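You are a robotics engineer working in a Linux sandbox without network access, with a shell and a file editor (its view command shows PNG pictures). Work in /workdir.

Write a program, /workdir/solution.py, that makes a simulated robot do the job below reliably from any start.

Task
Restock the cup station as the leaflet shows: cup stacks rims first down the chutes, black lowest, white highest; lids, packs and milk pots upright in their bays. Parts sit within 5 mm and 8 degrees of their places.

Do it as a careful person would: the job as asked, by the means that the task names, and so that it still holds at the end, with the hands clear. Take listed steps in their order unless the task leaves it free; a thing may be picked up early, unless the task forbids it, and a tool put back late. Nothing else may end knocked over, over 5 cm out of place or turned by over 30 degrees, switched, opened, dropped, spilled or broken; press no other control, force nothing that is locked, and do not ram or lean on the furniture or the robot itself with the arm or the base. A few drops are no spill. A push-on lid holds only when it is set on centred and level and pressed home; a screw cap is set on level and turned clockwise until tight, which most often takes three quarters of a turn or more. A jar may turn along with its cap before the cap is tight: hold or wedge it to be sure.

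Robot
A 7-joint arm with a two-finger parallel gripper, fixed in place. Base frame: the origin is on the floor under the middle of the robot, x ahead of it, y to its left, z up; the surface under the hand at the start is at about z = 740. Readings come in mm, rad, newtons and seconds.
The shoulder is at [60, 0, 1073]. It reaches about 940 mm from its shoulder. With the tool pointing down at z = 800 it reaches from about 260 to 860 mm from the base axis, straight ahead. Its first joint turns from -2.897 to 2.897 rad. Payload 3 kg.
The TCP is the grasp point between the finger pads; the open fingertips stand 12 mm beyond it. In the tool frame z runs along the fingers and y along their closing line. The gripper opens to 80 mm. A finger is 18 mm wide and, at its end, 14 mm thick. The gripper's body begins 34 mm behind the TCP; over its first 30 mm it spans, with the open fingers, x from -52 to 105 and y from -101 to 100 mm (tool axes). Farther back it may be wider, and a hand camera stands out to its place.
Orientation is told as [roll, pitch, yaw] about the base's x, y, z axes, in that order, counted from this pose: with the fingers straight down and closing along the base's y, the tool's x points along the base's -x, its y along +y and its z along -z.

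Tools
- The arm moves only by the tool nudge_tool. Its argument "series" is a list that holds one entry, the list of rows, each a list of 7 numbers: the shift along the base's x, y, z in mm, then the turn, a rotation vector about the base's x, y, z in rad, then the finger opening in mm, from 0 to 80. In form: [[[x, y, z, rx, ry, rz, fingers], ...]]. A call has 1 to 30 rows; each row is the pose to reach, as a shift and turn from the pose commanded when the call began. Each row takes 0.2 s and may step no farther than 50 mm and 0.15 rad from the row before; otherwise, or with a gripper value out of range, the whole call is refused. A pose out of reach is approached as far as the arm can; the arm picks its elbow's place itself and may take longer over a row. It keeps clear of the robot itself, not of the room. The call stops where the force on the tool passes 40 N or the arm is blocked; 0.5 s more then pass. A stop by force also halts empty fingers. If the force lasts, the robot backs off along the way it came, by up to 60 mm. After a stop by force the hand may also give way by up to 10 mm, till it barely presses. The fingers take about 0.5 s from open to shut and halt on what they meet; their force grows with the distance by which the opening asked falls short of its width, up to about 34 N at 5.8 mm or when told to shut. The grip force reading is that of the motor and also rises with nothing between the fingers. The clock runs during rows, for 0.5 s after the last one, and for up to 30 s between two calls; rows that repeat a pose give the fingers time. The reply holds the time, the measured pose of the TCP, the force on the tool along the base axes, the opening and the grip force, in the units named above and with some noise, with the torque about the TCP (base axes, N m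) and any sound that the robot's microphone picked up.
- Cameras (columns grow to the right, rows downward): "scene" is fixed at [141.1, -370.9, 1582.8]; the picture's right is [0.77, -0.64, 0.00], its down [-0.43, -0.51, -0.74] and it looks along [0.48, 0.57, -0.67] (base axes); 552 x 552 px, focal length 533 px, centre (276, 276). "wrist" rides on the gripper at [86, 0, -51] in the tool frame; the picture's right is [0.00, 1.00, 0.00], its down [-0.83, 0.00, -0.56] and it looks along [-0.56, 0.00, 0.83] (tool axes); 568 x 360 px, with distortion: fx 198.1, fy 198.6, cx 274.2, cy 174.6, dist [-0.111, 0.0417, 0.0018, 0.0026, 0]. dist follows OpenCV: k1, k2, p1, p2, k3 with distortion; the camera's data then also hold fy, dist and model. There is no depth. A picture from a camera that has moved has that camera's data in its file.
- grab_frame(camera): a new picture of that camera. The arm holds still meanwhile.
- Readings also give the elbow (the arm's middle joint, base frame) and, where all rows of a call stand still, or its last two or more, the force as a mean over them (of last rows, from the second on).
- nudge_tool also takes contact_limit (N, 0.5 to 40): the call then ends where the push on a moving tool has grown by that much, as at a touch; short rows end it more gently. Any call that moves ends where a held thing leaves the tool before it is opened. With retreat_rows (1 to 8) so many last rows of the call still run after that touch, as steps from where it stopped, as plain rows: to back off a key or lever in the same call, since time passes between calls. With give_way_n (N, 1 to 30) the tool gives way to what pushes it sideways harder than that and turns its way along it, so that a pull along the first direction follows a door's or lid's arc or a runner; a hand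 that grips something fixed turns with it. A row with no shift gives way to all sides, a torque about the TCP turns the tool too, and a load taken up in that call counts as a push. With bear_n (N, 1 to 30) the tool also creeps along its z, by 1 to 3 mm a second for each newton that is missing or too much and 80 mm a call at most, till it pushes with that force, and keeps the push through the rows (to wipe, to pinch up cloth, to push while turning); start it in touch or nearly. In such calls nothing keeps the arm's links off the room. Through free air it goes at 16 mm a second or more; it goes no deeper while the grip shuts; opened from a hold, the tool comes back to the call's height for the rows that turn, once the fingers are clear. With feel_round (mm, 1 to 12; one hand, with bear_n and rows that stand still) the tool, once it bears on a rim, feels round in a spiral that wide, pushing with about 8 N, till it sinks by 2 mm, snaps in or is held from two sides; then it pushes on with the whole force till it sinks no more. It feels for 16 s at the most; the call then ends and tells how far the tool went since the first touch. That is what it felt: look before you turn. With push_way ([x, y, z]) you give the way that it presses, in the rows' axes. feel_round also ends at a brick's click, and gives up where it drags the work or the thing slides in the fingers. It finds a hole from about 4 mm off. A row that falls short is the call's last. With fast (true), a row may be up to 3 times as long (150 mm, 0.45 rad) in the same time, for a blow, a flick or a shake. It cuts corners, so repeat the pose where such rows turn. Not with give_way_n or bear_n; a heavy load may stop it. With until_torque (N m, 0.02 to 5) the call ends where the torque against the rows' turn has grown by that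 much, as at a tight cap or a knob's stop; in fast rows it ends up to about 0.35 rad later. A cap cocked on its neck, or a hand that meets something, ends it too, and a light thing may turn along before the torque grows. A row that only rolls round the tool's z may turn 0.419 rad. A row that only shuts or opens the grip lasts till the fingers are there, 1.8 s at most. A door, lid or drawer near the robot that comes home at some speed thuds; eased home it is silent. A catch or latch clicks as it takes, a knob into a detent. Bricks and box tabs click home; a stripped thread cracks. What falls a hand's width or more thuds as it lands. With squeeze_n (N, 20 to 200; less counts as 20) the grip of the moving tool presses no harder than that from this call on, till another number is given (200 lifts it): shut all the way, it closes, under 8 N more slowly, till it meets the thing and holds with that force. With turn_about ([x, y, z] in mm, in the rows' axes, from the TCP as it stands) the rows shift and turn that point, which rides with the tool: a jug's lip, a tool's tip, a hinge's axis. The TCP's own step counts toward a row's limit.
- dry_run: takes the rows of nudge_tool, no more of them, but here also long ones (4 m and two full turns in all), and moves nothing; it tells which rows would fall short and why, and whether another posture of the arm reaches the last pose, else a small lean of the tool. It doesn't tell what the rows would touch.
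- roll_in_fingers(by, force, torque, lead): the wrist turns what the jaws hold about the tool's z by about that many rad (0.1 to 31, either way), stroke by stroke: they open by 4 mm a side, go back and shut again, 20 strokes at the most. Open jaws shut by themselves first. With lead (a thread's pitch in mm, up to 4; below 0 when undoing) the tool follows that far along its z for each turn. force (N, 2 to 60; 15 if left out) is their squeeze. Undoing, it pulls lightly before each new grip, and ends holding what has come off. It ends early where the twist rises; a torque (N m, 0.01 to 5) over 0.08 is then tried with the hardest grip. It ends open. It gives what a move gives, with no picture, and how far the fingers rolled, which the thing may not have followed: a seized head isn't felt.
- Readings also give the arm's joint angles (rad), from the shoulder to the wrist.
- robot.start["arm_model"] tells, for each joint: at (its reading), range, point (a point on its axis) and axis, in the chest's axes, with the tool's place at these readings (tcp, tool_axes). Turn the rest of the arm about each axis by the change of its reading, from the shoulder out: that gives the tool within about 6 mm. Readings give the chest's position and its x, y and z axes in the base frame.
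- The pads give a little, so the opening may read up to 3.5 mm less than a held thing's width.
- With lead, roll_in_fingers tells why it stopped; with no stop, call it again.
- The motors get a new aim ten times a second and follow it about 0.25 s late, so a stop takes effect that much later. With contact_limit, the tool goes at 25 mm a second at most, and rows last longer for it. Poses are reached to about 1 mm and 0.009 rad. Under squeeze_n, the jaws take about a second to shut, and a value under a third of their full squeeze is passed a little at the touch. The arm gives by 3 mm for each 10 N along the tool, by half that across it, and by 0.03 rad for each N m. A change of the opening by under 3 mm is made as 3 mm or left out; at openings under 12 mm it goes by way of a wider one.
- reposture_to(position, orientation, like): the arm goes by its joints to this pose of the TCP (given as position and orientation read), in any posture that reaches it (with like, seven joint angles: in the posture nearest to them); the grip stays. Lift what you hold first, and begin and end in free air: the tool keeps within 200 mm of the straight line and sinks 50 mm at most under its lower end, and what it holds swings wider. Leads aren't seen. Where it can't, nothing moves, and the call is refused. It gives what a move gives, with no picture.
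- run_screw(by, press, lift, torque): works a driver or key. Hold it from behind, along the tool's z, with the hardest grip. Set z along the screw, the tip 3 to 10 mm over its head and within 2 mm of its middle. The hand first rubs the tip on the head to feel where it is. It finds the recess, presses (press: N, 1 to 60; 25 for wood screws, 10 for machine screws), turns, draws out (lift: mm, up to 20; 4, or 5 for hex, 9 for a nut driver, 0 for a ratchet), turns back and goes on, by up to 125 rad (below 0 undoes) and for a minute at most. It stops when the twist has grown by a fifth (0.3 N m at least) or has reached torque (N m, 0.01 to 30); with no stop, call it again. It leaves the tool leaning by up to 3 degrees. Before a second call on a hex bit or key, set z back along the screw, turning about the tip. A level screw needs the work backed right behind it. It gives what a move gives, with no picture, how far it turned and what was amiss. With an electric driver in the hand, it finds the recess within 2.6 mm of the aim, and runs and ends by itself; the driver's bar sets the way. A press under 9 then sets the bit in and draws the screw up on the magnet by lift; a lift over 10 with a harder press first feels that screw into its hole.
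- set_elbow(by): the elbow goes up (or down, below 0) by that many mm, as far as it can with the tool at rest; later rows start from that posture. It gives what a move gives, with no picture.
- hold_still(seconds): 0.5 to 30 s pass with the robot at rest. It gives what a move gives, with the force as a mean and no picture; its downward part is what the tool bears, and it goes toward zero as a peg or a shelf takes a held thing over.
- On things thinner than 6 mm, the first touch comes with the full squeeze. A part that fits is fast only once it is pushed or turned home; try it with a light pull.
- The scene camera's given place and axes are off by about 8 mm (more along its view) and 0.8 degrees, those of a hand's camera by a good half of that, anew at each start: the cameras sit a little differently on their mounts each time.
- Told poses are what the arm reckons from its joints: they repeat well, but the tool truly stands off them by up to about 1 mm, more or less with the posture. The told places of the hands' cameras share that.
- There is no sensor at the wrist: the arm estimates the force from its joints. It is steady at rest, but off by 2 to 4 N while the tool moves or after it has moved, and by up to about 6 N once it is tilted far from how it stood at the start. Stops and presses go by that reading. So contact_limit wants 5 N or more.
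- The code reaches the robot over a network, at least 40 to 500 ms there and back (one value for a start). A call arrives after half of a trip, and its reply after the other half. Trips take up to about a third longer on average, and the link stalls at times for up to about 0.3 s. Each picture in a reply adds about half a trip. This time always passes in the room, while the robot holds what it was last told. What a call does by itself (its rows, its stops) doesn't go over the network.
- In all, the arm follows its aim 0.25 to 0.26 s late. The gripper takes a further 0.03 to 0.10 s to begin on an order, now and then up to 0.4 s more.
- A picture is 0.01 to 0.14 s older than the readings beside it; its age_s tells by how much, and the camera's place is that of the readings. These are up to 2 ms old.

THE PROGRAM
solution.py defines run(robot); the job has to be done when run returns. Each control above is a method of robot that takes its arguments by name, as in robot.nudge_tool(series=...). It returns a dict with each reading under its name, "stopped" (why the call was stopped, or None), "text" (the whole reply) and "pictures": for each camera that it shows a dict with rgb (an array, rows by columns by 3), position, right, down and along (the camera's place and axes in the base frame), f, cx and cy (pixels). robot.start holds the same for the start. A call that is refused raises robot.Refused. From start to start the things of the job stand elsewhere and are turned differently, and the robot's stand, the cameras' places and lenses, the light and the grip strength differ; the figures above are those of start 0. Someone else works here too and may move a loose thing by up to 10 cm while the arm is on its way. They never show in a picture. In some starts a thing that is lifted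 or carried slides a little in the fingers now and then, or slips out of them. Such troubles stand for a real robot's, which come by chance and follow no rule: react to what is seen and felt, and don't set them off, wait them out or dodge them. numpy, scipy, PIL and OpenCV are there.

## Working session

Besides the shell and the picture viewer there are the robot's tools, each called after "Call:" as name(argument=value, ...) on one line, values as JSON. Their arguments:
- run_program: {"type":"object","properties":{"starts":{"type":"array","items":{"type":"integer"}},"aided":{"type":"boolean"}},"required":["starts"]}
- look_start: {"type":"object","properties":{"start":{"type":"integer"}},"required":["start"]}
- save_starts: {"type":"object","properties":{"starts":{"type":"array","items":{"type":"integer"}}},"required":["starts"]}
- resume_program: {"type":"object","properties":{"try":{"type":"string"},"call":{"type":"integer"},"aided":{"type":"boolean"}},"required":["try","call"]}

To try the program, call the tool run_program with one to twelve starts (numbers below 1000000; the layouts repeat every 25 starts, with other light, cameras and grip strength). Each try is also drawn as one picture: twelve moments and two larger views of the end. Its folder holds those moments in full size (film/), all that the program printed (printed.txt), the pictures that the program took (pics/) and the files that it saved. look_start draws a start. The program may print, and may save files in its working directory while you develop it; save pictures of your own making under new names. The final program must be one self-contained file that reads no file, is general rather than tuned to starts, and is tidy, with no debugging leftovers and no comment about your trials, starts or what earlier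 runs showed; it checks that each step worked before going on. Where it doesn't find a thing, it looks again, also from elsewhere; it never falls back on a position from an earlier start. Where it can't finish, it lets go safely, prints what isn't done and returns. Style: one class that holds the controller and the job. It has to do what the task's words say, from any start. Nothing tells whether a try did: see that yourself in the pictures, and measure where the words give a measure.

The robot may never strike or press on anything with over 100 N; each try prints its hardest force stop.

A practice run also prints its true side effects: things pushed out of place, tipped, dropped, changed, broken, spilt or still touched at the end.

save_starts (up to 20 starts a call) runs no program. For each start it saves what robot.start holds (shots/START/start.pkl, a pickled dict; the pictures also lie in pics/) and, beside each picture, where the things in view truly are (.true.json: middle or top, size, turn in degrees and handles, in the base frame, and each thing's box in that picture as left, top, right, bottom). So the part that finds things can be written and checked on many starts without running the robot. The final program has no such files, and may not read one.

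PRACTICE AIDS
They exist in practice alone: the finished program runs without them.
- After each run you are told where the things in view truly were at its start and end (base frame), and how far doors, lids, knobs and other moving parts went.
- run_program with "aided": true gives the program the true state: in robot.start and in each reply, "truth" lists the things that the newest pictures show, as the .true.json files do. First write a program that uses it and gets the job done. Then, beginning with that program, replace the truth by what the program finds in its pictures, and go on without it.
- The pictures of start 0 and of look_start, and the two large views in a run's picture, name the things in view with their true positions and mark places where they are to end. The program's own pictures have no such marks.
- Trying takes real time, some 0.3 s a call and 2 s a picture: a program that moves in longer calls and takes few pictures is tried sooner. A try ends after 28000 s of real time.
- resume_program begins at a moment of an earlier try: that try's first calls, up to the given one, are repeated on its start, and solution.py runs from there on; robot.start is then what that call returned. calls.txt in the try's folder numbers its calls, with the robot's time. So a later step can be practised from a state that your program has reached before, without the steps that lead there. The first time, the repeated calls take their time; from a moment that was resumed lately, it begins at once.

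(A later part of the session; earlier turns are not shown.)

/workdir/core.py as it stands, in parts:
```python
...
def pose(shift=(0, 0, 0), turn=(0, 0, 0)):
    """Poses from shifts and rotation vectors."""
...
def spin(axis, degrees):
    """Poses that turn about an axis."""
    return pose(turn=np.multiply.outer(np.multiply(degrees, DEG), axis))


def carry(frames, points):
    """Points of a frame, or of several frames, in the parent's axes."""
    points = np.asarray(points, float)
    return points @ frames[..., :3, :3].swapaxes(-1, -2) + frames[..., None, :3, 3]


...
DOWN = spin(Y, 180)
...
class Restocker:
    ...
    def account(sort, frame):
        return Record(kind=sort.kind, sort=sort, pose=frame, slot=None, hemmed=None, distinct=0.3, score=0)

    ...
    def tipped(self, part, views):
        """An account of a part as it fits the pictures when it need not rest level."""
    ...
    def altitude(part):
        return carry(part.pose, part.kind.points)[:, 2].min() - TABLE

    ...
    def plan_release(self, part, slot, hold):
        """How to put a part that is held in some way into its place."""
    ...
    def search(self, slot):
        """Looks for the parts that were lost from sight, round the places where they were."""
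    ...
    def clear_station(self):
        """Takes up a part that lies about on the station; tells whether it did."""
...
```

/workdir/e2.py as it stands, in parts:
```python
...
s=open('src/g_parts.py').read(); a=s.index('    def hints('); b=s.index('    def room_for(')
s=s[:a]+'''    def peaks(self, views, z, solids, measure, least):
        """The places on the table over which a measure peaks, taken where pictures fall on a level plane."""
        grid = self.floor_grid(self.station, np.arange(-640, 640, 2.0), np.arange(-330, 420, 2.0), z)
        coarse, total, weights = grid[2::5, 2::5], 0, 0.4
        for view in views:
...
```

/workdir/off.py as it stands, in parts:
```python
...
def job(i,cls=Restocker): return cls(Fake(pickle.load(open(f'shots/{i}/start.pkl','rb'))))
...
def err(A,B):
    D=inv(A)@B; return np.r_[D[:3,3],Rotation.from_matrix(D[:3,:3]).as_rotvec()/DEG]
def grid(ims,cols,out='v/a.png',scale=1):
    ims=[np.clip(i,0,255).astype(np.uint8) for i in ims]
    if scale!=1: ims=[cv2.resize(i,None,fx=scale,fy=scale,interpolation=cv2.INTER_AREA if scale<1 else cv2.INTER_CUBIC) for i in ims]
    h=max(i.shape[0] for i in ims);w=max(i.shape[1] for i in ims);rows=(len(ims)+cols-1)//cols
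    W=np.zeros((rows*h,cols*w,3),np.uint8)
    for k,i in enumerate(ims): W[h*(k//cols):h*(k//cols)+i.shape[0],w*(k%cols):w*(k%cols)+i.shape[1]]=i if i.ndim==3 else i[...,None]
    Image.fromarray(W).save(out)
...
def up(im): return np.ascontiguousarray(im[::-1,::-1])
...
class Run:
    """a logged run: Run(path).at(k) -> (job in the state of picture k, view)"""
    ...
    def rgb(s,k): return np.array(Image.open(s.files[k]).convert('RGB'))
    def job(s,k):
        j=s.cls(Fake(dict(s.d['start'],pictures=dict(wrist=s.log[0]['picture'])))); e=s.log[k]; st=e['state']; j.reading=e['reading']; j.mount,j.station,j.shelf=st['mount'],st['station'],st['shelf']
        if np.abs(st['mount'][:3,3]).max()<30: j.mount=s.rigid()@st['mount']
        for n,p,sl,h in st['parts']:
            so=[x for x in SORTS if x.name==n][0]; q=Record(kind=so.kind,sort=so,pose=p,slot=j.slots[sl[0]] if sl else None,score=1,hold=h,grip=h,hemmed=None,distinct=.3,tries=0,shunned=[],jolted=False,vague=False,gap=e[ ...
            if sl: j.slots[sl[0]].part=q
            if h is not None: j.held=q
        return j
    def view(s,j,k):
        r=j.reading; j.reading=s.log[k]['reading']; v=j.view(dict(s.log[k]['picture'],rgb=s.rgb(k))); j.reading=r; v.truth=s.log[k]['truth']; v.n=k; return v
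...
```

Call:
run_program(starts=[232,233,234,235,236,237,238,239,240,241])

```text
start 232: the program ran to its end; ended at 1143 s after 779 calls; force stops 0; side effects: none; picture: runs/031_start232/film.png
truly, at the start (base frame, mm): cup station middle [350.0, -474.0, 837.0], turned 180.0 degrees; black espresso cup stack middle [606.0, -528.0, 808.0], turned -178.0 degrees; brown espresso cup stack middle [777.0, -574.0, 808.0], turned -103.0 degrees; white espresso cup stack middle [723.0, -382.0, 808.0], turned 98.0 degrees; black espresso cup stack middle [633.0, -611.0, 808.0], turned 32.0 degrees; brown espresso cup stack middle [635.0, -404.0, 808.0], turned -154.0 degrees; white espresso cup stack middle [721.0, -464.0, 808.0], turned -175.0 degrees; black espresso lid stack middle [-55.0, -379.0, 763.0], turned 143.0 degrees; white espresso lid stack middle [75.0, -383.0, 763.0], turned 166.0 degrees; black espresso lid stack middle [82.0, -289.0, 763.0], turned 170.0 degrees; stirrer pack middle [175.0, -618.0, 789.0], turned 80.0 degrees; stirrer pack middle [-32.0, -702.0, 789.0], turned 134.0 degrees; sugar pack middle [10.0, -528.0, 789.0], turned 164.0 degrees; sugar pack middle [75.0, -502.0, 789.0], turned 178.0 degrees; coffee pack middle [77.0, -652.0, 789.0], turned -99.0 degrees; coffee pack middle [-39.0, -460.0, 789.0], turned -67.0 degrees
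truly, at the end (base frame, mm): cup station middle [351.0, -473.0, 837.0], turned -180.0 degrees; black espresso cup stack middle [175.0, -416.0, 820.0], turned 47.0 degrees; brown espresso cup stack middle [178.0, -463.0, 868.0], turned 47.0 degrees; white espresso cup stack middle [523.0, -510.0, 915.0], turned 133.0 degrees; black espresso cup stack middle [525.0, -415.0, 820.0], turned -155.0 degrees; brown espresso cup stack middle [525.0, -463.0, 868.0], turned -106.0 degrees; white espresso cup stack middle [177.0, -510.0, 915.0], turned 25.0 degrees; black espresso lid stack middle [422.0, -451.0, 771.0], turned 36.0 degrees; white espresso lid stack middle [352.0, -451.0, 771.0], turned 64.0 degrees; black espresso lid stack middle [280.0, -452.0, 771.0], turned -69.0 degrees; stirrer pack middle [403.0, -511.0, 841.0], turned -180.0 degrees; stirrer pack middle [437.0, -510.0, 841.0], turned -180.0 degrees; sugar pack middle [334.0, -511.0, 841.0], turned -180.0 degrees; sugar pack middle [369.0, -511.0, 841.0], turned 180.0 degrees; coffee pack middle [299.0, -511.0, 841.0], turned -180.0 degrees; coffee pack middle [265.0, -510.0, 841.0], turned -180.0 degrees
[175] the station is restocked; filled 19 867 1143.2

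start 233: the program ran to its end; ended at 1645 s after 947 calls; force stops 0; side effects: none; picture: runs/031_start233/film.png
truly, at the start (base frame, mm): cup station middle [512.0, 300.0, 837.0], turned -45.0 degrees; black espresso cup stack middle [368.0, 578.0, 808.0], turned -34.0 degrees; brown espresso cup stack middle [242.0, 678.0, 808.0], turned 130.0 degrees; white espresso cup stack middle [198.0, 498.0, 808.0], turned -47.0 degrees; black espresso cup stack middle [418.0, 740.0, 808.0], turned -147.0 degrees; brown espresso cup stack middle [227.0, 334.0, 808.0], turned 137.0 degrees; white espresso cup stack middle [305.0, 513.0, 808.0], turned -17.0 degrees; black espresso lid stack middle [733.0, -43.0, 763.0], turned 111.0 degrees; white espresso lid stack middle [507.0, 35.0, 763.0], turned -41.0 degrees; black espresso lid stack middle [642.0, 36.0, 763.0], turned -43.0 degrees; stirrer pack middle [779.0, 255.0, 790.0], turned -34.0 degrees; stirrer pack middle [753.0, 161.0, 789.0], turned 76.0 degrees; sugar pack middle [813.0, -112.0, 789.0], turned 87.0 degrees; sugar pack middle [887.0, 288.0, 789.0], turned -102.0 degrees; coffee pack middle [447.0, 119.0, 789.0], turned 53.0 degrees; coffee pack middle [798.0, 27.0, 789.0], turned 126.0 degrees
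truly, at the end (base frame, mm): cup station middle [511.0, 300.0, 837.0], turned -46.0 degrees; black espresso cup stack middle [348.0, 384.0, 820.0], turned -71.0 degrees; brown espresso cup stack middle [627.0, 167.0, 868.0], turned 88.0 degrees; white espresso cup stack middle [418.0, 448.0, 915.0], turned -71.0 degrees; black espresso cup stack middle [593.0, 135.0, 821.0], turned 17.0 degrees; brown espresso cup stack middle [381.0, 418.0, 868.0], turned 126.0 degrees; white espresso cup stack middle [660.0, 201.0, 915.0], turned 37.0 degrees; black espresso lid stack middle [547.0, 235.0, 771.0], turned 104.0 degrees; white espresso lid stack middle [496.0, 286.0, 771.0], turned -45.0 degrees; black espresso lid stack middle [447.0, 337.0, 771.0], turned -47.0 degrees; stirrer pack middle [478.0, 389.0, 841.0], turned -46.0 degrees; stirrer pack middle [502.0, 365.0, 841.0], turned 134.0 degrees; sugar pack middle [550.0, 314.0, 841.0], turned -45.0 degrees; sugar pack middle [526.0, 339.0, 841.0], turned -46.0 degrees; coffee pack middle [574.0, 290.0, 841.0], turned -45.0 degrees; coffee pack middle [599.0, 264.0, 841.0], turned 135.0 degrees
[16] the brown cup stack is not seen where it was; [127] the sugar pack slipped out of the fingers; [143] the sugar pack met something on its way down; [145] the sugar pack met something on its way down; [178] the milk pot is not seen where it was; [216] the station is restocked; filled 19 1263 1644.6

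start 234: the program ran to its end; ended at 1181 s after 834 calls; force stops 0; side effects: none; picture: runs/031_start234/film.png
truly, at the start (base frame, mm): cup station middle [474.0, 150.0, 837.0], turned -90.0 degrees; black espresso cup stack middle [554.0, 420.0, 808.0], turned -118.0 degrees; brown espresso cup stack middle [567.0, 521.0, 808.0], turned -82.0 degrees; white espresso cup stack middle [293.0, 424.0, 808.0], turned -95.0 degrees; black espresso cup stack middle [686.0, 458.0, 808.0], turned 35.0 degrees; brown espresso cup stack middle [429.0, 438.0, 808.0], turned -92.0 degrees; white espresso cup stack middle [475.0, 557.0, 808.0], turned -95.0 degrees; black espresso lid stack middle [346.0, -241.0, 763.0], turned 174.0 degrees; white espresso lid stack middle [478.0, -145.0, 763.0], turned -62.0 degrees; black espresso lid stack middle [319.0, -132.0, 763.0], turned -113.0 degrees; stirrer pack middle [732.0, -225.0, 789.0], turned 77.0 degrees; stirrer pack middle [274.0, -254.0, 789.0], turned -90.0 degrees; sugar pack middle [556.0, -230.0, 789.0], turned -13.0 degrees; sugar pack middle [626.0, 6.0, 789.0], turned -77.0 degrees; coffee pack middle [662.0, -173.0, 789.0], turned 50.0 degrees; coffee pack middle [623.0, -359.0, 789.0], turned 150.0 degrees
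truly, at the end (base frame, mm): cup station middle [473.0, 149.0, 837.0], turned -90.0 degrees; black espresso cup stack middle [417.0, 322.0, 821.0], turned -151.0 degrees; brown espresso cup stack middle [461.0, -24.0, 868.0], turned -74.0 degrees; white espresso cup stack middle [511.0, 320.0, 915.0], turned 98.0 degrees; black espresso cup stack middle [414.0, -27.0, 820.0], turned -113.0 degrees; brown espresso cup stack middle [464.0, 321.0, 868.0], turned 171.0 degrees; white espresso cup stack middle [508.0, -23.0, 915.0], turned 136.0 degrees; black espresso lid stack middle [453.0, 220.0, 771.0], turned -145.0 degrees; white espresso lid stack middle [451.0, 148.0, 771.0], turned -134.0 degrees; black espresso lid stack middle [451.0, 79.0, 771.0], turned 90.0 degrees; stirrer pack middle [511.0, 234.0, 841.0], turned 89.0 degrees; stirrer pack middle [511.0, 200.0, 841.0], turned -91.0 degrees; sugar pack middle [511.0, 166.0, 841.0], turned 89.0 degrees; sugar pack middle [511.0, 131.0, 841.0], turned -90.0 degrees; coffee pack middle [510.0, 96.0, 841.0], turned 90.0 degrees; coffee pack middle [510.0, 62.0, 841.0], turned -91.0 degrees
[145] the milk pot is not seen where it was; [184] the station is restocked; filled 19 898 1180.9

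start 235: the program ran to its end; ended at 1246 s after 839 calls; force stops 0; side effects: none; picture: runs/031_start235/film.png
truly, at the start (base frame, mm): cup station middle [568.0, 192.0, 837.0], turned -89.0 degrees; black espresso cup stack middle [618.0, 472.0, 808.0], turned -86.0 degrees; brown espresso cup stack middle [775.0, 563.0, 808.0], turned 176.0 degrees; white espresso cup stack middle [457.0, 564.0, 808.0], turned -57.0 degrees; black espresso cup stack middle [734.0, 472.0, 808.0], turned 57.0 degrees; brown espresso cup stack middle [536.0, 455.0, 808.0], turned -77.0 degrees; white espresso cup stack middle [567.0, 576.0, 808.0], turned -96.0 degrees; black espresso lid stack middle [570.0, -270.0, 763.0], turned 153.0 degrees; white espresso lid stack middle [355.0, -197.0, 763.0], turned 95.0 degrees; black espresso lid stack middle [389.0, -49.0, 763.0], turned -103.0 degrees; stirrer pack middle [735.0, -49.0, 789.0], turned -79.0 degrees; stirrer pack middle [724.0, 31.0, 789.0], turned -83.0 degrees; sugar pack middle [750.0, -247.0, 789.0], turned -87.0 degrees; sugar pack middle [802.0, -116.0, 789.0], turned 28.0 degrees; coffee pack middle [501.0, -69.0, 789.0], turned 171.0 degrees; coffee pack middle [613.0, -108.0, 789.0], turned 63.0 degrees
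truly, at the end (base frame, mm): cup station middle [567.0, 191.0, 837.0], turned -90.0 degrees; black espresso cup stack middle [508.0, 367.0, 820.0], turned 165.0 degrees; brown espresso cup stack middle [559.0, 19.0, 868.0], turned -51.0 degrees; white espresso cup stack middle [603.0, 363.0, 915.0], turned -43.0 degrees; black espresso cup stack middle [511.0, 19.0, 820.0], turned -82.0 degrees; brown espresso cup stack middle [556.0, 362.0, 868.0], turned -164.0 degrees; white espresso cup stack middle [606.0, 20.0, 915.0], turned 137.0 degrees; black espresso lid stack middle [546.0, 262.0, 771.0], turned -152.0 degrees; white espresso lid stack middle [546.0, 192.0, 771.0], turned -37.0 degrees; black espresso lid stack middle [547.0, 120.0, 771.0], turned -98.0 degrees; stirrer pack middle [605.0, 243.0, 841.0], turned -90.0 degrees; stirrer pack middle [603.0, 278.0, 841.0], turned -90.0 degrees; sugar pack middle [605.0, 175.0, 841.0], turned -89.0 degrees; sugar pack middle [605.0, 209.0, 841.0], turned 90.0 degrees; coffee pack middle [605.0, 140.0, 841.0], turned 91.0 degrees; coffee pack middle [605.0, 105.0, 841.0], turned -89.0 degrees
[55] the white cup stack has slid in the fingers; [161] the milk pot slipped out of the fingers; [189] the station is restocked; filled 19 883 1245.8

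start 236: the program ran to its end; ended at 1233 s after 754 calls; force stops 0; side effects: none; picture: runs/031_start236/film.png
truly, at the start (base frame, mm): cup station middle [506.0, 369.0, 837.0], turned -44.0 degrees; black espresso cup stack middle [342.0, 577.0, 808.0], turned -38.0 degrees; brown espresso cup stack middle [353.0, 788.0, 808.0], turned 138.0 degrees; white espresso cup stack middle [161.0, 526.0, 808.0], turned -36.0 degrees; black espresso cup stack middle [394.0, 671.0, 808.0], turned -71.0 degrees; brown espresso cup stack middle [257.0, 496.0, 808.0], turned -33.0 degrees; white espresso cup stack middle [205.0, 629.0, 808.0], turned -58.0 degrees; black espresso lid stack middle [829.0, 74.0, 763.0], turned 120.0 degrees; white espresso lid stack middle [540.0, 88.0, 763.0], turned 36.0 degrees; black espresso lid stack middle [617.0, -15.0, 763.0], turned -127.0 degrees; stirrer pack middle [900.0, 302.0, 789.0], turned -28.0 degrees; stirrer pack middle [776.0, 165.0, 789.0], turned -55.0 degrees; sugar pack middle [782.0, -14.0, 789.0], turned -5.0 degrees; coffee pack middle [737.0, 97.0, 789.0], turned 8.0 degrees; coffee pack middle [680.0, 48.0, 789.0], turned -45.0 degrees; milk pot middle [69.0, 563.0, 753.0], turned -70.0 degrees
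truly, at the end (base frame, mm): cup station middle [506.0, 369.0, 837.0], turned -44.0 degrees; black espresso cup stack middle [340.0, 448.0, 820.0], turned -92.0 degrees; brown espresso cup stack middle [623.0, 242.0, 868.0], turned -51.0 degrees; white espresso cup stack middle [406.0, 516.0, 916.0], turned -102.0 degrees; black espresso cup stack middle [592.0, 207.0, 821.0], turned -144.0 degrees; brown espresso cup stack middle [372.0, 483.0, 868.0], turned -103.0 degrees; white espresso cup stack middle [658.0, 274.0, 915.0], turned -149.0 degrees; black espresso lid stack middle [543.0, 304.0, 771.0], turned 106.0 degrees; white espresso lid stack middle [490.0, 353.0, 771.0], turned 40.0 degrees; black espresso lid stack middle [441.0, 404.0, 771.0], turned -99.0 degrees; stirrer pack middle [496.0, 432.0, 841.0], turned 136.0 degrees; stirrer pack middle [470.0, 456.0, 841.0], turned -44.0 degrees; sugar pack middle [544.0, 385.0, 841.0], turned -44.0 degrees; sugar pack middle [520.0, 408.0, 841.0], turned -44.0 degrees; coffee pack middle [595.0, 337.0, 841.0], turned -43.0 degrees; coffee pack middle [570.0, 361.0, 841.0], turned -44.0 degrees
[104] the sugar pack slipped out of the fingers; [172] the station is restocked; filled 19 862 1232.0

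start 237: the program ran to its end; ended at 1116 s after 742 calls; force stops 0; side effects: none; picture: runs/031_start237/film.png
truly, at the start (base frame, mm): cup station middle [441.0, 371.0, 837.0], turned -45.0 degrees; black espresso cup stack middle [311.0, 612.0, 808.0], turned -35.0 degrees; brown espresso cup stack middle [256.0, 681.0, 808.0], turned 44.0 degrees; white espresso cup stack middle [68.0, 565.0, 808.0], turned 35.0 degrees; black espresso cup stack middle [371.0, 777.0, 808.0], turned -54.0 degrees; brown espresso cup stack middle [153.0, 528.0, 808.0], turned -40.0 degrees; white espresso cup stack middle [184.0, 629.0, 808.0], turned -59.0 degrees; black espresso lid stack middle [630.0, 61.0, 763.0], turned -44.0 degrees; white espresso lid stack middle [565.0, 113.0, 763.0], turned -49.0 degrees; black espresso lid stack middle [543.0, 17.0, 763.0], turned -35.0 degrees; stirrer pack middle [581.0, -72.0, 789.0], turned 79.0 degrees; stirrer pack middle [672.0, -53.0, 789.0], turned -29.0 degrees; sugar pack middle [735.0, 131.0, 789.0], turned 133.0 degrees; sugar pack middle [899.0, 278.0, 789.0], turned 65.0 degrees; coffee pack middle [742.0, 272.0, 789.0], turned -68.0 degrees; coffee pack middle [776.0, 32.0, 789.0], turned -161.0 degrees
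truly, at the end (base frame, mm): cup station middle [441.0, 371.0, 837.0], turned -45.0 degrees; black espresso cup stack middle [278.0, 453.0, 821.0], turned -133.0 degrees; brown espresso cup stack middle [312.0, 486.0, 868.0], turned 49.0 degrees; white espresso cup stack middle [344.0, 521.0, 915.0], turned -78.0 degrees; black espresso cup stack middle [524.0, 207.0, 820.0], turned 161.0 degrees; brown espresso cup stack middle [555.0, 242.0, 868.0], turned -70.0 degrees; white espresso cup stack middle [591.0, 273.0, 915.0], turned -150.0 degrees; black espresso lid stack middle [476.0, 305.0, 771.0], turned -113.0 degrees; white espresso lid stack middle [428.0, 356.0, 771.0], turned -167.0 degrees; black espresso lid stack middle [376.0, 407.0, 771.0], turned 4.0 degrees; stirrer pack middle [432.0, 435.0, 841.0], turned 135.0 degrees; stirrer pack middle [408.0, 459.0, 841.0], turned -45.0 degrees; sugar pack middle [457.0, 410.0, 841.0], turned 135.0 degrees; sugar pack middle [479.0, 385.0, 841.0], turned -45.0 degrees; coffee pack middle [503.0, 361.0, 841.0], turned -45.0 degrees; coffee pack middle [528.0, 336.0, 841.0], turned 135.0 degrees
[166] the station is restocked; filled 19 863 1115.7

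start 238: the program ran to its end; ended at 1052 s after 724 calls; force stops 0; side effects: none; picture: runs/031_start238/film.png
truly, at the start (base frame, mm): cup station middle [490.0, 402.0, 837.0], turned -43.0 degrees; black espresso cup stack middle [296.0, 631.0, 808.0], turned -52.0 degrees; brown espresso cup stack middle [239.0, 733.0, 808.0], turned -66.0 degrees; white espresso cup stack middle [76.0, 580.0, 808.0], turned -44.0 degrees; black espresso cup stack middle [344.0, 754.0, 808.0], turned 106.0 degrees; brown espresso cup stack middle [170.0, 535.0, 808.0], turned -66.0 degrees; white espresso cup stack middle [181.0, 663.0, 808.0], turned -31.0 degrees; black espresso lid stack middle [644.0, 16.0, 763.0], turned -52.0 degrees; white espresso lid stack middle [567.0, 112.0, 763.0], turned -45.0 degrees; black espresso lid stack middle [468.0, 97.0, 763.0], turned -44.0 degrees; stirrer pack middle [806.0, 289.0, 789.0], turned 125.0 degrees; stirrer pack middle [771.0, 198.0, 789.0], turned -163.0 degrees; sugar pack middle [715.0, 237.0, 789.0], turned -52.0 degrees; sugar pack middle [716.0, 65.0, 789.0], turned -88.0 degrees; coffee pack middle [569.0, -39.0, 789.0], turned -57.0 degrees; coffee pack middle [849.0, 91.0, 789.0], turned -140.0 degrees
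truly, at the end (base frame, mm): cup station middle [490.0, 402.0, 837.0], turned -43.0 degrees; black espresso cup stack middle [324.0, 480.0, 820.0], turned -117.0 degrees; brown espresso cup stack middle [608.0, 276.0, 868.0], turned -18.0 degrees; white espresso cup stack middle [390.0, 547.0, 915.0], turned -150.0 degrees; black espresso cup stack middle [577.0, 240.0, 821.0], turned -14.0 degrees; brown espresso cup stack middle [356.0, 515.0, 868.0], turned -76.0 degrees; white espresso cup stack middle [643.0, 308.0, 915.0], turned -118.0 degrees; black espresso lid stack middle [423.0, 435.0, 771.0], turned 8.0 degrees; white espresso lid stack middle [475.0, 385.0, 771.0], turned -40.0 degrees; black espresso lid stack middle [527.0, 338.0, 771.0], turned -160.0 degrees; stirrer pack middle [479.0, 464.0, 841.0], turned 136.0 degrees; stirrer pack middle [452.0, 488.0, 841.0], turned 136.0 degrees; sugar pack middle [529.0, 418.0, 841.0], turned 136.0 degrees; sugar pack middle [504.0, 442.0, 841.0], turned -43.0 degrees; coffee pack middle [577.0, 369.0, 841.0], turned -43.0 degrees; coffee pack middle [554.0, 394.0, 841.0], turned 137.0 degrees
[77] the coffee pack met something on its way down; [79] the coffee pack met something on its way down; [165] the station is restocked; filled 19 767 1051.5

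start 239: the program ran to its end; ended at 1032 s after 760 calls; force stops 0; side effects: none; picture: runs/031_start239/film.png
truly, at the start (base frame, mm): cup station middle [474.0, 250.0, 837.0], turned -90.0 degrees; brown espresso cup stack middle [683.0, 672.0, 808.0], turned -56.0 degrees; white espresso cup stack middle [360.0, 640.0, 808.0], turned -56.0 degrees; black espresso cup stack middle [645.0, 537.0, 808.0], turned 171.0 degrees; brown espresso cup stack middle [423.0, 521.0, 808.0], turned -88.0 degrees; white espresso cup stack middle [479.0, 618.0, 808.0], turned -103.0 degrees; black espresso lid stack middle [323.0, -165.0, 763.0], turned -165.0 degrees; white espresso lid stack middle [383.0, -71.0, 763.0], turned -95.0 degrees; black espresso lid stack middle [291.0, -71.0, 763.0], turned -74.0 degrees; stirrer pack middle [619.0, -4.0, 789.0], turned -180.0 degrees; stirrer pack middle [452.0, 5.0, 789.0], turned 91.0 degrees; sugar pack middle [642.0, -128.0, 789.0], turned -54.0 degrees; sugar pack middle [509.0, -75.0, 789.0], turned 10.0 degrees; coffee pack middle [276.0, 44.0, 789.0], turned -90.0 degrees; coffee pack middle [480.0, -157.0, 789.0], turned 157.0 degrees; milk pot middle [303.0, 558.0, 753.0], turned 1.0 degrees
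truly, at the end (base frame, mm): cup station middle [474.0, 250.0, 837.0], turned -90.0 degrees; black espresso cup stack middle [417.0, 426.0, 821.0], turned 180.0 degrees; brown espresso cup stack middle [464.0, 78.0, 868.0], turned 104.0 degrees; white espresso cup stack middle [511.0, 75.0, 915.0], turned -65.0 degrees; black espresso cup stack middle [416.0, 74.0, 820.0], turned 83.0 degrees; brown espresso cup stack middle [464.0, 422.0, 868.0], turned 168.0 degrees; white espresso cup stack middle [511.0, 425.0, 915.0], turned -72.0 degrees; black espresso lid stack middle [453.0, 321.0, 771.0], turned 100.0 degrees; white espresso lid stack middle [452.0, 251.0, 771.0], turned 120.0 degrees; black espresso lid stack middle [454.0, 179.0, 771.0], turned 47.0 degrees; stirrer pack middle [511.0, 337.0, 841.0], turned 90.0 degrees; stirrer pack middle [511.0, 301.0, 841.0], turned 90.0 degrees; sugar pack middle [511.0, 267.0, 841.0], turned -90.0 degrees; sugar pack middle [512.0, 232.0, 841.0], turned 90.0 degrees; coffee pack middle [513.0, 197.0, 841.0], turned -90.0 degrees; coffee pack middle [512.0, 164.0, 841.0], turned -90.0 degrees
[165] the station is restocked; filled 19 882 1032.2

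start 240: the program ran to its end; ended at 1010 s after 734 calls; force stops 0; side effects: none; picture: runs/031_start240/film.png
truly, at the start (base frame, mm): cup station middle [454.0, 461.0, 837.0], turned -53.0 degrees; black espresso cup stack middle [235.0, 642.0, 808.0], turned -48.0 degrees; brown espresso cup stack middle [309.0, 793.0, 808.0], turned -65.0 degrees; white espresso cup stack middle [80.0, 638.0, 808.0], turned -47.0 degrees; black espresso cup stack middle [154.0, 844.0, 808.0], turned -79.0 degrees; brown espresso cup stack middle [158.0, 592.0, 808.0], turned -55.0 degrees; white espresso cup stack middle [159.0, 712.0, 808.0], turned -61.0 degrees; black espresso lid stack middle [650.0, 110.0, 763.0], turned -73.0 degrees; white espresso lid stack middle [589.0, 176.0, 763.0], turned -46.0 degrees; black espresso lid stack middle [546.0, 80.0, 763.0], turned -51.0 degrees; stirrer pack middle [672.0, 266.0, 789.0], turned -6.0 degrees; stirrer pack middle [447.0, 223.0, 789.0], turned 50.0 degrees; sugar pack middle [857.0, 245.0, 789.0], turned -92.0 degrees; sugar pack middle [771.0, 336.0, 789.0], turned 12.0 degrees; coffee pack middle [386.0, 260.0, 789.0], turned 86.0 degrees; coffee pack middle [726.0, 57.0, 789.0], turned 39.0 degrees
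truly, at the end (base frame, mm): cup station middle [454.0, 461.0, 837.0], turned -53.0 degrees; black espresso cup stack middle [304.0, 563.0, 820.0], turned -123.0 degrees; brown espresso cup stack middle [552.0, 316.0, 868.0], turned 90.0 degrees; white espresso cup stack middle [591.0, 344.0, 915.0], turned -101.0 degrees; black espresso cup stack middle [515.0, 286.0, 820.0], turned 56.0 degrees; brown espresso cup stack middle [339.0, 595.0, 868.0], turned -78.0 degrees; white espresso cup stack middle [378.0, 621.0, 916.0], turned -45.0 degrees; black espresso lid stack middle [481.0, 393.0, 771.0], turned 26.0 degrees; white espresso lid stack middle [437.0, 449.0, 771.0], turned 177.0 degrees; black espresso lid stack middle [394.0, 505.0, 771.0], turned -26.0 degrees; stirrer pack middle [432.0, 552.0, 841.0], turned -52.0 degrees; stirrer pack middle [453.0, 526.0, 841.0], turned 128.0 degrees; sugar pack middle [494.0, 470.0, 841.0], turned -53.0 degrees; sugar pack middle [474.0, 497.0, 841.0], turned -53.0 degrees; coffee pack middle [516.0, 443.0, 841.0], turned -53.0 degrees; coffee pack middle [536.0, 416.0, 841.0], turned 128.0 degrees
[166] the station is restocked; filled 19 770 1009.7

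start 241: the program ran to its end; ended at 1724 s after 1086 calls; force stops 0; side effects: none; picture: runs/031_start241/film.png
truly, at the start (base frame, mm): cup station middle [461.0, 407.0, 837.0], turned -44.0 degrees; black espresso cup stack middle [266.0, 583.0, 808.0], turned -36.0 degrees; brown espresso cup stack middle [102.0, 698.0, 808.0], turned 28.0 degrees; white espresso cup stack middle [128.0, 438.0, 808.0], turned -38.0 degrees; black espresso cup stack middle [317.0, 687.0, 808.0], turned -113.0 degrees; brown espresso cup stack middle [170.0, 544.0, 808.0], turned -51.0 degrees; white espresso cup stack middle [209.0, 655.0, 808.0], turned -33.0 degrees; black espresso lid stack middle [728.0, 63.0, 763.0], turned -43.0 degrees; white espresso lid stack middle [578.0, 106.0, 763.0], turned -52.0 degrees; black espresso lid stack middle [480.0, 73.0, 763.0], turned -44.0 degrees; stirrer pack middle [585.0, -64.0, 789.0], turned 33.0 degrees; stirrer pack middle [654.0, 137.0, 789.0], turned 62.0 degrees; sugar pack middle [718.0, -26.0, 789.0], turned 43.0 degrees; sugar pack middle [904.0, 209.0, 789.0], turned 96.0 degrees; coffee pack middle [448.0, 214.0, 789.0], turned -132.0 degrees; coffee pack middle [803.0, 252.0, 789.0], turned 35.0 degrees
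truly, at the end (base frame, mm): cup station middle [461.0, 407.0, 837.0], turned -44.0 degrees; black espresso cup stack middle [547.0, 243.0, 820.0], turned 159.0 degrees; brown espresso cup stack middle [579.0, 278.0, 868.0], turned -32.0 degrees; white espresso cup stack middle [363.0, 553.0, 915.0], turned -150.0 degrees; black espresso cup stack middle [296.0, 487.0, 821.0], turned 138.0 degrees; brown espresso cup stack middle [330.0, 520.0, 868.0], turned -75.0 degrees; white espresso cup stack middle [612.0, 313.0, 915.0], turned -106.0 degrees; black espresso lid stack middle [396.0, 441.0, 771.0], turned 45.0 degrees; white espresso lid stack middle [446.0, 391.0, 771.0], turned 173.0 degrees; black espresso lid stack middle [494.0, 342.0, 776.0], turned -146.0 degrees; stirrer pack middle [425.0, 495.0, 841.0], turned 136.0 degrees; stirrer pack middle [450.0, 470.0, 841.0], turned 136.0 degrees; sugar pack middle [476.0, 446.0, 841.0], turned 136.0 degrees; sugar pack middle [498.0, 421.0, 841.0], turned -44.0 degrees; coffee pack middle [524.0, 398.0, 841.0], turned 136.0 degrees; coffee pack middle [549.0, 373.0, 841.0], turned -44.0 degrees
[16] the milk pot is not seen where it was; [21] the milk pot is not seen where it was; [27] the black cup stack slipped out of the fingers; [62] the brown cup stack slipped out of the fingers; [151] the black lid stack is not seen in its place; [182] the black lid stack is not seen where it was; [211] a black lid stack is not to be found; [237] the milk pot is not in the fingers; [276] the black lid stack is not seen where it was; [305] a black lid stack is not to be found; [308] not done: black lid stack; filled 18 1256 1723.9
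```

```bash
cd /workdir; awk -F'[][]' '$2>=140 && $2<=215' runs/031_start241/notes.txt | cut -c1-170 | head -60; python - <<'E'
from off import *
r=Run('031_start241')
for k in range(143,162): print(k,r.log[k]['tag'],end=' | ')
ims=[]
for k in (144,145,146,147,148,149):
    im=up(r.rgb(k)).astype(float); ims.append(255*(im/255)**.6)
grid(ims,2,scale=1.3)
E
```

```text
[140]   faint white lid stack [ 291. -135.    0.] 0.37
[141]   width 59.3
[143]   load 0.63 [-1.3  0.6  0.4 -0.  -0.1  0. ] 59.3
[143] PUT [13] room 6.84 q [ 1.5  0.4 -0.7  2.5  0.5 -0.1 -0. ]
[143]   REFUSED [ 1.   0.2 -0.2  2.6  1.5  0.1 -1.6] [ 1.5  0.4 -0.7  2.5  0.5 -0.1 -0. ]
[144]   load 0.46 [-4.7  0.9  6.2  0.   1.3  0. ] 58.9
[144]   stat 0.86 [-0.2  0.4 -0.  -0. ]
[145]   load 0.4 [-4.7  0.9  6.2  0.   1.3  0. ] 58.9
[145]   stat 0.9 [-0.2  0.6  0.1 -0.1]
[146]   unseen 1 black lid stack [ 70. -23.   8.] 0.23 0.05
[147]   unseen 1 black lid stack [ 70. -23.   8.] 0.37 1.0
[148]   unseen 1 black lid stack [ 70. -23.   8.] 0.26 1.0
[149]   unseen 1 black lid stack [ 70. -23.   8.] 0.38 1.0
[150]   unseen 1 black lid stack [ 70. -23.   8.] 0.43 1.0
[151]   unseen 1 black lid stack [ 70. -23.   8.] 0.3 1.0
[151] SETBACK the black lid stack is not seen in its place
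[154] FOUND 18 []
[157]   unseen 1 black lid stack [ 70. -23.   8.] 0.39 1.0
[157]   unseen 1 black lid stack [ 70. -23.   8.] 0.25 1.0
[157]   unseen 1 black lid stack [ 70. -23.   8.] 0.35 1.0
[157]   unseen 3 black lid stack [ 70. -23.   8.] 0.31 1.0
[157] HUNT ['black lid stack']
[164] FOUND 18 []
[172] FOUND 18 []
[180] FOUND 19 [('black lid stack', [-289.0, -280.0, 30.0], 0.31, 0.0)]
[180] TAKE black lid stack [-289. -280.   30.] room 12.0 level 35.0 skew/lean/roll [  0. -30.   0.] q [ 2.   0.1 -0.   2.8 -1.8  1.  -0.2]
[181]   faint black lid stack [-289. -280.   30.] 0.31
[182]   faint black lid stack [-291. -280.   30.] 0.28
[182] SETBACK the black lid stack is not seen where it was
[185] FOUND 18 []
[188]   unseen 1 black lid stack [ 70. -23.   8.] 0.39 1.0
[188]   unseen 1 black lid stack [ 70. -23.   8.] 0.27 1.0
[188]   unseen 1 black lid stack [ 70. -23.   8.] 0.31 1.0
[188]   unseen 3 black lid stack [ 70. -23.   8.] 0.31 1.0
[188] HUNT ['black lid stack']
[195] FOUND 18 []
[203] FOUND 18 []
[211] FOUND 18 []
[211] SETBACK a black lid stack is not to be found
[211] TAKE white lid stack [ 291. -135.    0.] room 12.0 level 35.0 skew/lean/roll [  0. -20.   0.] q [ 0.2  0.4  0.   2.   0.1  1.  -3. ]
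[213]   width 59.7
[215]   load 0.61 [ 2.   0.5 -0.6 -0.  -0.4 -0. ] 59.7
[215] PUT [14] room 6.7 q [ 0.8  0.3  0.   2.5  0.   0.1 -0. ]
143 aim lower put put | 144 aim lower put put | 145 confirm put put deliver | 146 look_from look_at <genexpr> confirm | 147 look_from look_at <genexpr> confirm | 148 look_from look_at <genexpr> confirm | 149 look_from look_at <genexpr> confirm | 150 look_from look_at <genexpr> confirm | 151 look_from look_at search advance | 152 look_from look_at search advance | 153 look_from look_at search advance | 154 look_from look_at front_views search | 155 look_from look_at front_views search | 156 look_from look_at front_views search | 157 look_from compare find_on_station find_on_station | 158 look_from compare find_on_station find_on_station | 159 look_from compare find_on_station find_on_station | 160 look_from compare find_on_station find_on_station | 161 look_from compare find_on_station find_on_station | 
```

View /workdir/v/a.png

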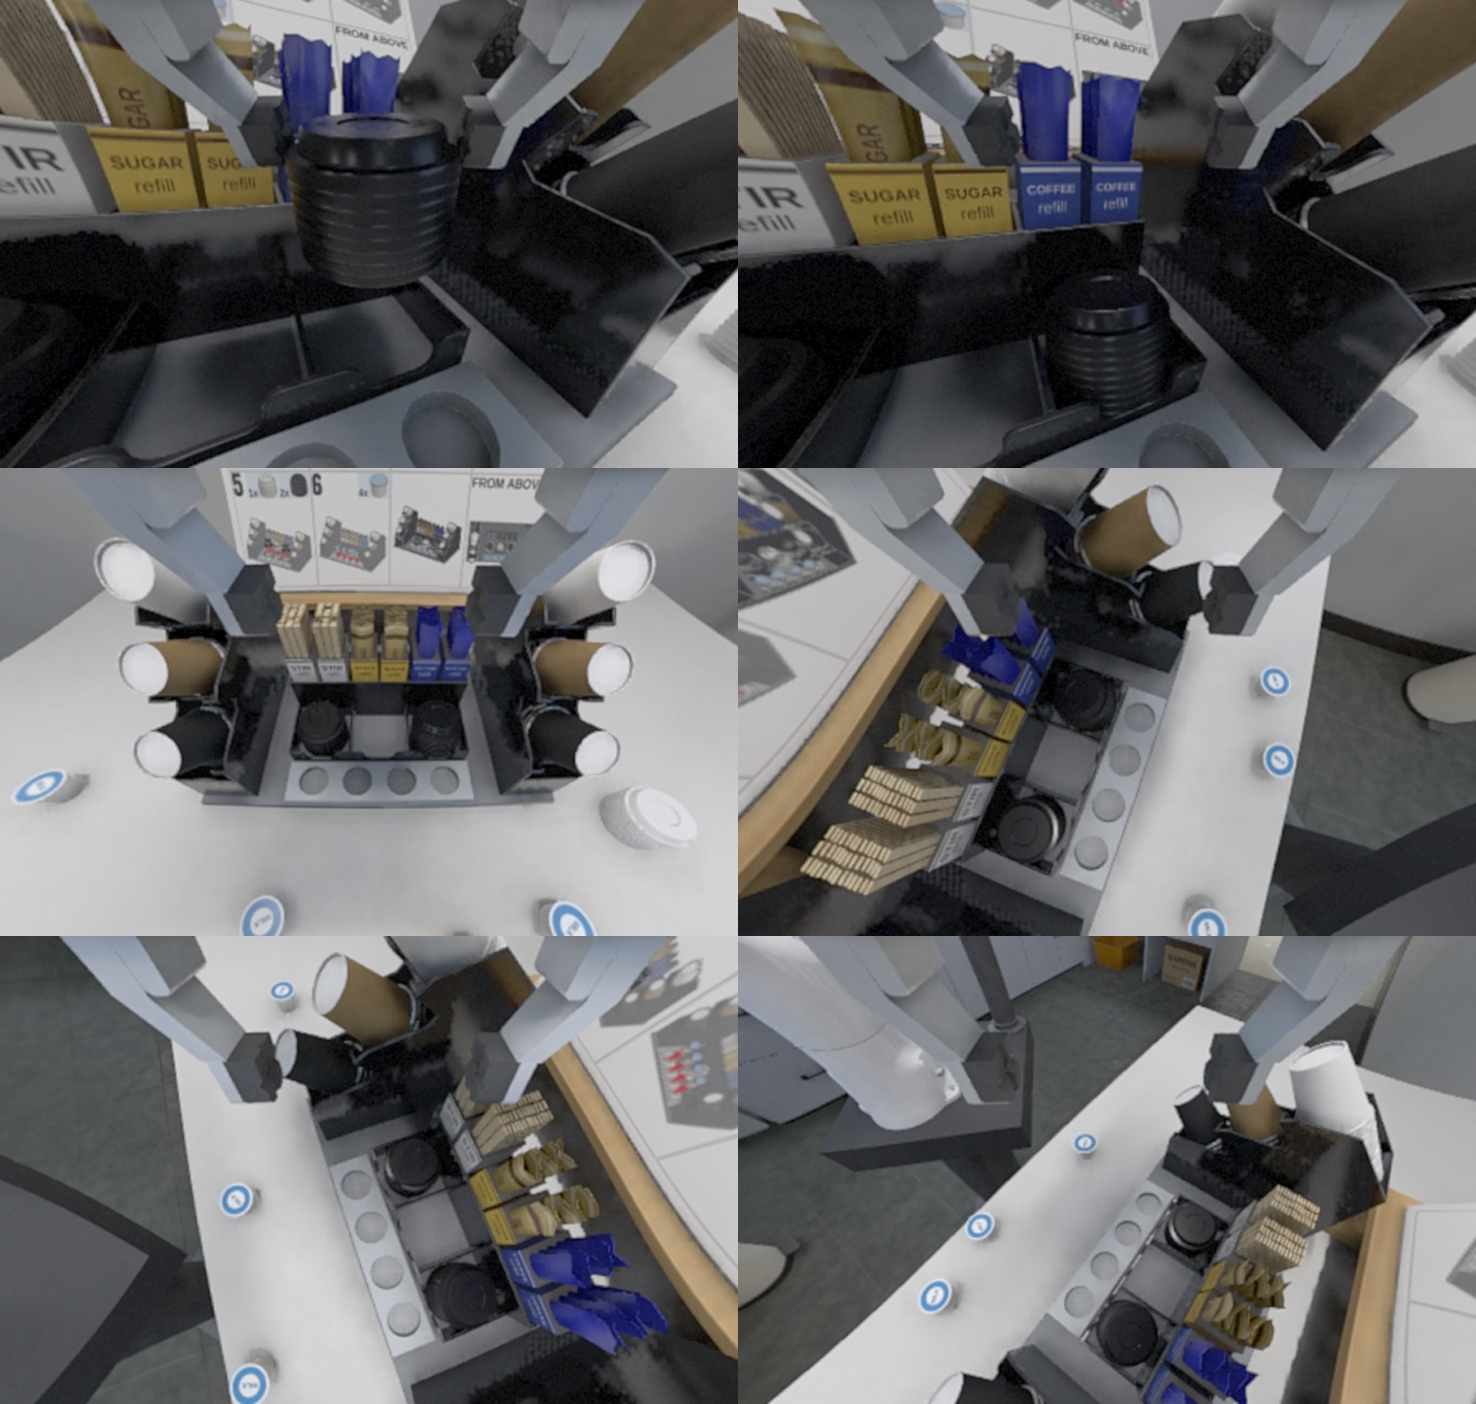

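```bash
cd /workdir && cat > b1.py <<'E'
import glob,re,numpy as np,collections
rows=[]
for f in sorted(glob.glob('runs/0[23][0-9]_*/notes.txt')+glob.glob('runs/01[89]_*/notes.txt')):
    L=open(f).read().split('\n')
    for i,l in enumerate(L):
        m=re.search(r'PUT \[(1[234])\]',l)
        if not m: continue
        last=None; res='ok'; un=0
        for x in L[i+1:]:
            if re.search(r'TAKE|RESCUE|PUT|SET DOWN',x): break
            if ' load ' in x: last=np.array(re.search(r'load \S+ \[(.*?)\]',x).group(1).split(),float)
            if 'unseen' in x and 'lid' in x: un+=1
            if 'SETBACK' in x and 'restocked' not in x: res=x.split('SETBACK')[1][:50]; break
        rows.append((f.split('/')[1],int(m.group(1)),last,un,res))
print(len(rows),collections.Counter(r[4] for r in rows))
for r in rows:
    if r[2] is not None and (np.linalg.norm(r[2][:3])>4 or 'place' in r[4]): print(r)
E
python b1.py; cat > b2.py <<'E'
from off import *
r=Run('031_start241'); j=r.job(143); p=j.held; slot=j.slots[13]
j.home=j.station; pl=j.plan_release(p,slot,r.log[142]['state']['parts'][[h is not None for *_,h in r.log[142]['state']['parts']].index(True)][3]); print('release',err(j.station@slot.seat,pl.frame)[:3],(inv(j.station)@pl.frame)[:3,2],'tool',(inv(j.station)@pl.frame@inv(pl.hold))[:3].round(2))
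j=r.job(157); j.held=None; vs=[r.view(j,k) for k in (154,155,156)]; vs7=[r.view(j,k) for k in range(157,164)]
def show(t,p): L=inv(j.station)@p.pose; print(t,carry(L,[22.75*Z])[0].round(1),L[:3,2].round(2),round(p.score,2))
for views in (vs,vs7):
    for tilt in (0,-10,10):
        a=j.account(slot.sort,j.station@slot.seat@pose(Z*(22.75+abs(tilt)/2))@spin(X,tilt)@pose(-22.75*Z)); t=j.tipped(a,views); show(f'{len(views)} {tilt}',t)
    a=j.slots[12].part; show('seated one',j.tipped(a,views))
a=j.account(slot.sort,j.station@pose((68.9,-23.8,36))@spin(X,-10)@pose(-22.75*Z)); j.parts.append(a); print(j.altitude(a))
class J(Restocker):
    def take(s,plan): s.plan=plan
j.__class__=J; j.plan=None; t=time.time(); j.clear_station(); print(j.plan and (j.plan.room,(inv(j.station)@j.plan.frame@inv(j.plan.hold))[:3].round(2)),time.time()-t)
E
python b2.py
```

```text
277 Counter({'ok': 192, ' the white lid stack met something on its way down': 30, ' the arm refuses a move: it found no way there; no': 15, ' the black lid stack met something on its way down': 15, ' the station is not quite where it was': 9, ' dropped': 5, ' the white lid stack has slid in the fingers': 4, ' the black lid stack is not seen in its place': 2, ' the black lid stack has slid in the fingers': 2, ' not done: white cup stack': 1, ' the arm does not take the planned posture': 1, ' there is no way to bring a black lid stack to its': 1})
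('019_start51', 13, array([-4.4,  0.5,  2.7,  0. , -0.8, -0. ]), 1, ' not done: white cup stack')
('020_start52', 13, array([-2.9,  0.2,  3. ,  0. ,  2.1,  0. ]), 1, 'ok')
('020_start54', 13, array([ 5.4,  1. , -3.3,  0. ,  0.2, -0. ]), 6, ' the black lid stack is not seen in its place')
('020_start59', 14, array([-2.9,  0.2,  3.3,  0. , -0.4, -0. ]), 0, ' the white lid stack met something on its way down')
('020_start59', 14, array([-2.8,  0.3,  3.1,  0. , -0.8, -0. ]), 0, ' the white lid stack met something on its way down')
('020_start59', 14, array([-3. ,  0.2,  4.7, -0. ,  0.4, -0. ]), 0, ' the white lid stack met something on its way down')
('020_start59', 14, array([-2.9,  0.3,  4.7, -0. ,  0.3, -0. ]), 0, ' the white lid stack met something on its way down')
('021_start101', 13, array([-1.9, -1.1,  3.4, -0. ,  1. ,  0. ]), 0, ' the station is not quite where it was')
('021_start101', 13, array([-1.9, -1. ,  3.5, -0. ,  1. ,  0. ]), 0, ' the station is not quite where it was')
('021_start101', 13, array([-1.8, -0.9,  3.6, -0. ,  0.8,  0. ]), 0, ' the station is not quite where it was')
('021_start101', 13, array([-1.7, -1. ,  4. ,  0. ,  1.3,  0. ]), 0, ' the station is not quite where it was')
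('021_start101', 13, array([-1.6, -1. ,  4.2, -0. ,  1.7,  0. ]), 0, ' the black lid stack met something on its way down')
('021_start101', 13, array([-1.7, -1.1,  4.2, -0. ,  0.6,  0. ]), 0, ' the black lid stack met something on its way down')
('021_start101', 13, array([ -2.4,  -0.6,   3.7,  -0. , -10. ,   0. ]), 0, ' the black lid stack has slid in the fingers')
('021_start101', 13, array([-3.9, -0.4,  1.4, -0. ,  0.6,  0. ]), 4, 'ok')
('021_start104', 14, array([-1.6,  0.3,  7.7, -0. , -1. ,  0. ]), 0, ' the white lid stack met something on its way down')
('021_start104', 14, array([-2.4,  0.3, 10.1, -0. , -0.6,  0. ]), 0, ' the white lid stack met something on its way down')
('021_start104', 14, array([-2.3,  0.4, 10.2, -0. , -0.3,  0. ]), 0, ' the white lid stack met something on its way down')
('021_start104', 14, array([-2. ,  0.4, 11. , -0. , -1. ,  0. ]), 0, ' the white lid stack met something on its way down')
('021_start104', 14, array([-2. ,  0.4, 11.1, -0. , -0.9,  0. ]), 0, ' the white lid stack met something on its way down')
('021_start104', 14, array([-4.1,  0.4,  3.6,  0. , -0.3, -0. ]), 0, ' the white lid stack met something on its way down')
('021_start104', 14, array([-4. ,  0.3,  4.6,  0. ,  8.7, -0. ]), 0, ' the white lid stack has slid in the fingers')
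('021_start104', 14, array([-2. , -0.1,  3.9,  0. ,  1. ,  0. ]), 0, ' the white lid stack met something on its way down')
('021_start104', 14, array([-2.9,  0.2,  5.3,  0. ,  4.2, -0. ]), 0, ' the white lid stack met something on its way down')
('021_start104', 14, array([-3.1,  0.5,  6.5,  0. ,  8.2, -0. ]), 0, ' the white lid stack met something on its way down')
('021_start104', 14, array([-2.8,  0.3,  4. ,  0. ,  0.1, -0. ]), 0, ' the white lid stack met something on its way down')
('021_start104', 14, array([-3.7,  0.5,  3. ,  0. , -0.6, -0. ]), 0, ' the white lid stack met something on its way down')
('021_start104', 14, array([-4.6,  0.3,  3.5,  0. , -4.7,  0. ]), 0, ' the white lid stack has slid in the fingers')
('021_start104', 14, array([-4.7,  0.4,  3.5,  0. , -4.8,  0. ]), 0, ' the white lid stack met something on its way down')
('021_start104', 14, array([-3.5,  0.4,  3.6,  0. , -4.5, -0. ]), 0, ' the white lid stack met something on its way down')
('021_start104', 14, array([-4.2,  0.2,  5.2,  0. , -4.9, -0. ]), 0, ' the white lid stack met something on its way down')
('021_start104', 14, array([-3.8,  0.2,  6. ,  0. , -5. , -0. ]), 0, ' the white lid stack met something on its way down')
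('021_start104', 14, array([-2.6,  0.4,  3.2, -0. , -0.1,  0. ]), 0, ' the white lid stack met something on its way down')
('021_start104', 14, array([-2.7,  0.4,  4.2,  0. , -5.1,  0. ]), 0, ' the white lid stack met something on its way down')
('021_start104', 14, array([-3. ,  0.6,  5.5, -0. , -0.4,  0. ]), 0, ' the white lid stack met something on its way down')
('021_start105', 13, array([-3. ,  0.3,  3.9,  0. , -1.6,  0. ]), 1, 'ok')
('023_start118', 13, array([-7.9,  0.4,  8.7,  0. , -1.5,  0. ]), 0, ' the black lid stack has slid in the fingers')
('023_start122', 13, array([-3.3,  1. ,  2.3, -0. ,  1.9,  0. ]), 1, 'ok')
('028_start128', 13, array([-3.7,  0.2,  4.4, -0. , -1. ,  0. ]), 1, 'ok')
('029_start215', 13, array([-4.2,  0.5,  6.5,  0. ,  0.5,  0. ]), 1, 'ok')
('029_start219', 13, array([-4. ,  0.4,  1.1,  0. ,  0.9,  0. ]), 1, 'ok')
('029_start220', 13, array([-3.6,  0.9,  3.4,  0. ,  2.1,  0. ]), 3, 'ok')
('029_start221', 14, array([ 1.6,  0.6,  5.2, -0. ,  0.4, -0. ]), 1, 'ok')
('030_start229', 13, array([-3.4,  0.7,  2.7,  0. ,  1.8, -0. ]), 3, 'ok')
('031_start232', 12, array([ 0.5,  1.3,  6.4, -0. ,  0.6, -0. ]), 1, 'ok')
('031_start235', 13, array([-3. ,  0.6,  3. ,  0. ,  2.2,  0. ]), 1, 'ok')
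('031_start241', 13, array([-4.7,  0.9,  6.2,  0. ,  1.3,  0. ]), 6, ' the black lid stack is not seen in its place')
release [ 0.62  0.62 24.09] [-0.14 -0.14  0.98] tool [[ -0.32  -0.91   0.27  63.22]
 [ -0.8    0.41   0.44 -31.99]
 [ -0.51  -0.07  -0.86  73.07]]
3 0 [ 69.1 -26.1  37.4] [0.01 0.07 1.  ] 0.31
3 -10 [ 69.5 -23.7  35.3] [0.04 0.23 0.97] 0.33
3 10 [ 69.1 -24.4  34.6] [ 0.24 -0.08  0.97] 0.28
seated one [-69.9 -22.9  30.7] [ 0.05 -0.05  1.  ] 0.0
7 0 [ 69.8 -25.6  34.1] [0.04 0.1  0.99] 0.33
7 -10 [ 70.2 -23.7  32.7] [0.06 0.25 0.97] 0.0
7 10 [ 69.3 -24.8  33.6] [ 0.18 -0.1   0.98] 0.28
seated one [-70.1 -23.1  31. ] [ 0.02 -0.07  1.  ] 0.0
8.212530111297383
None 0.7968361377716064
```

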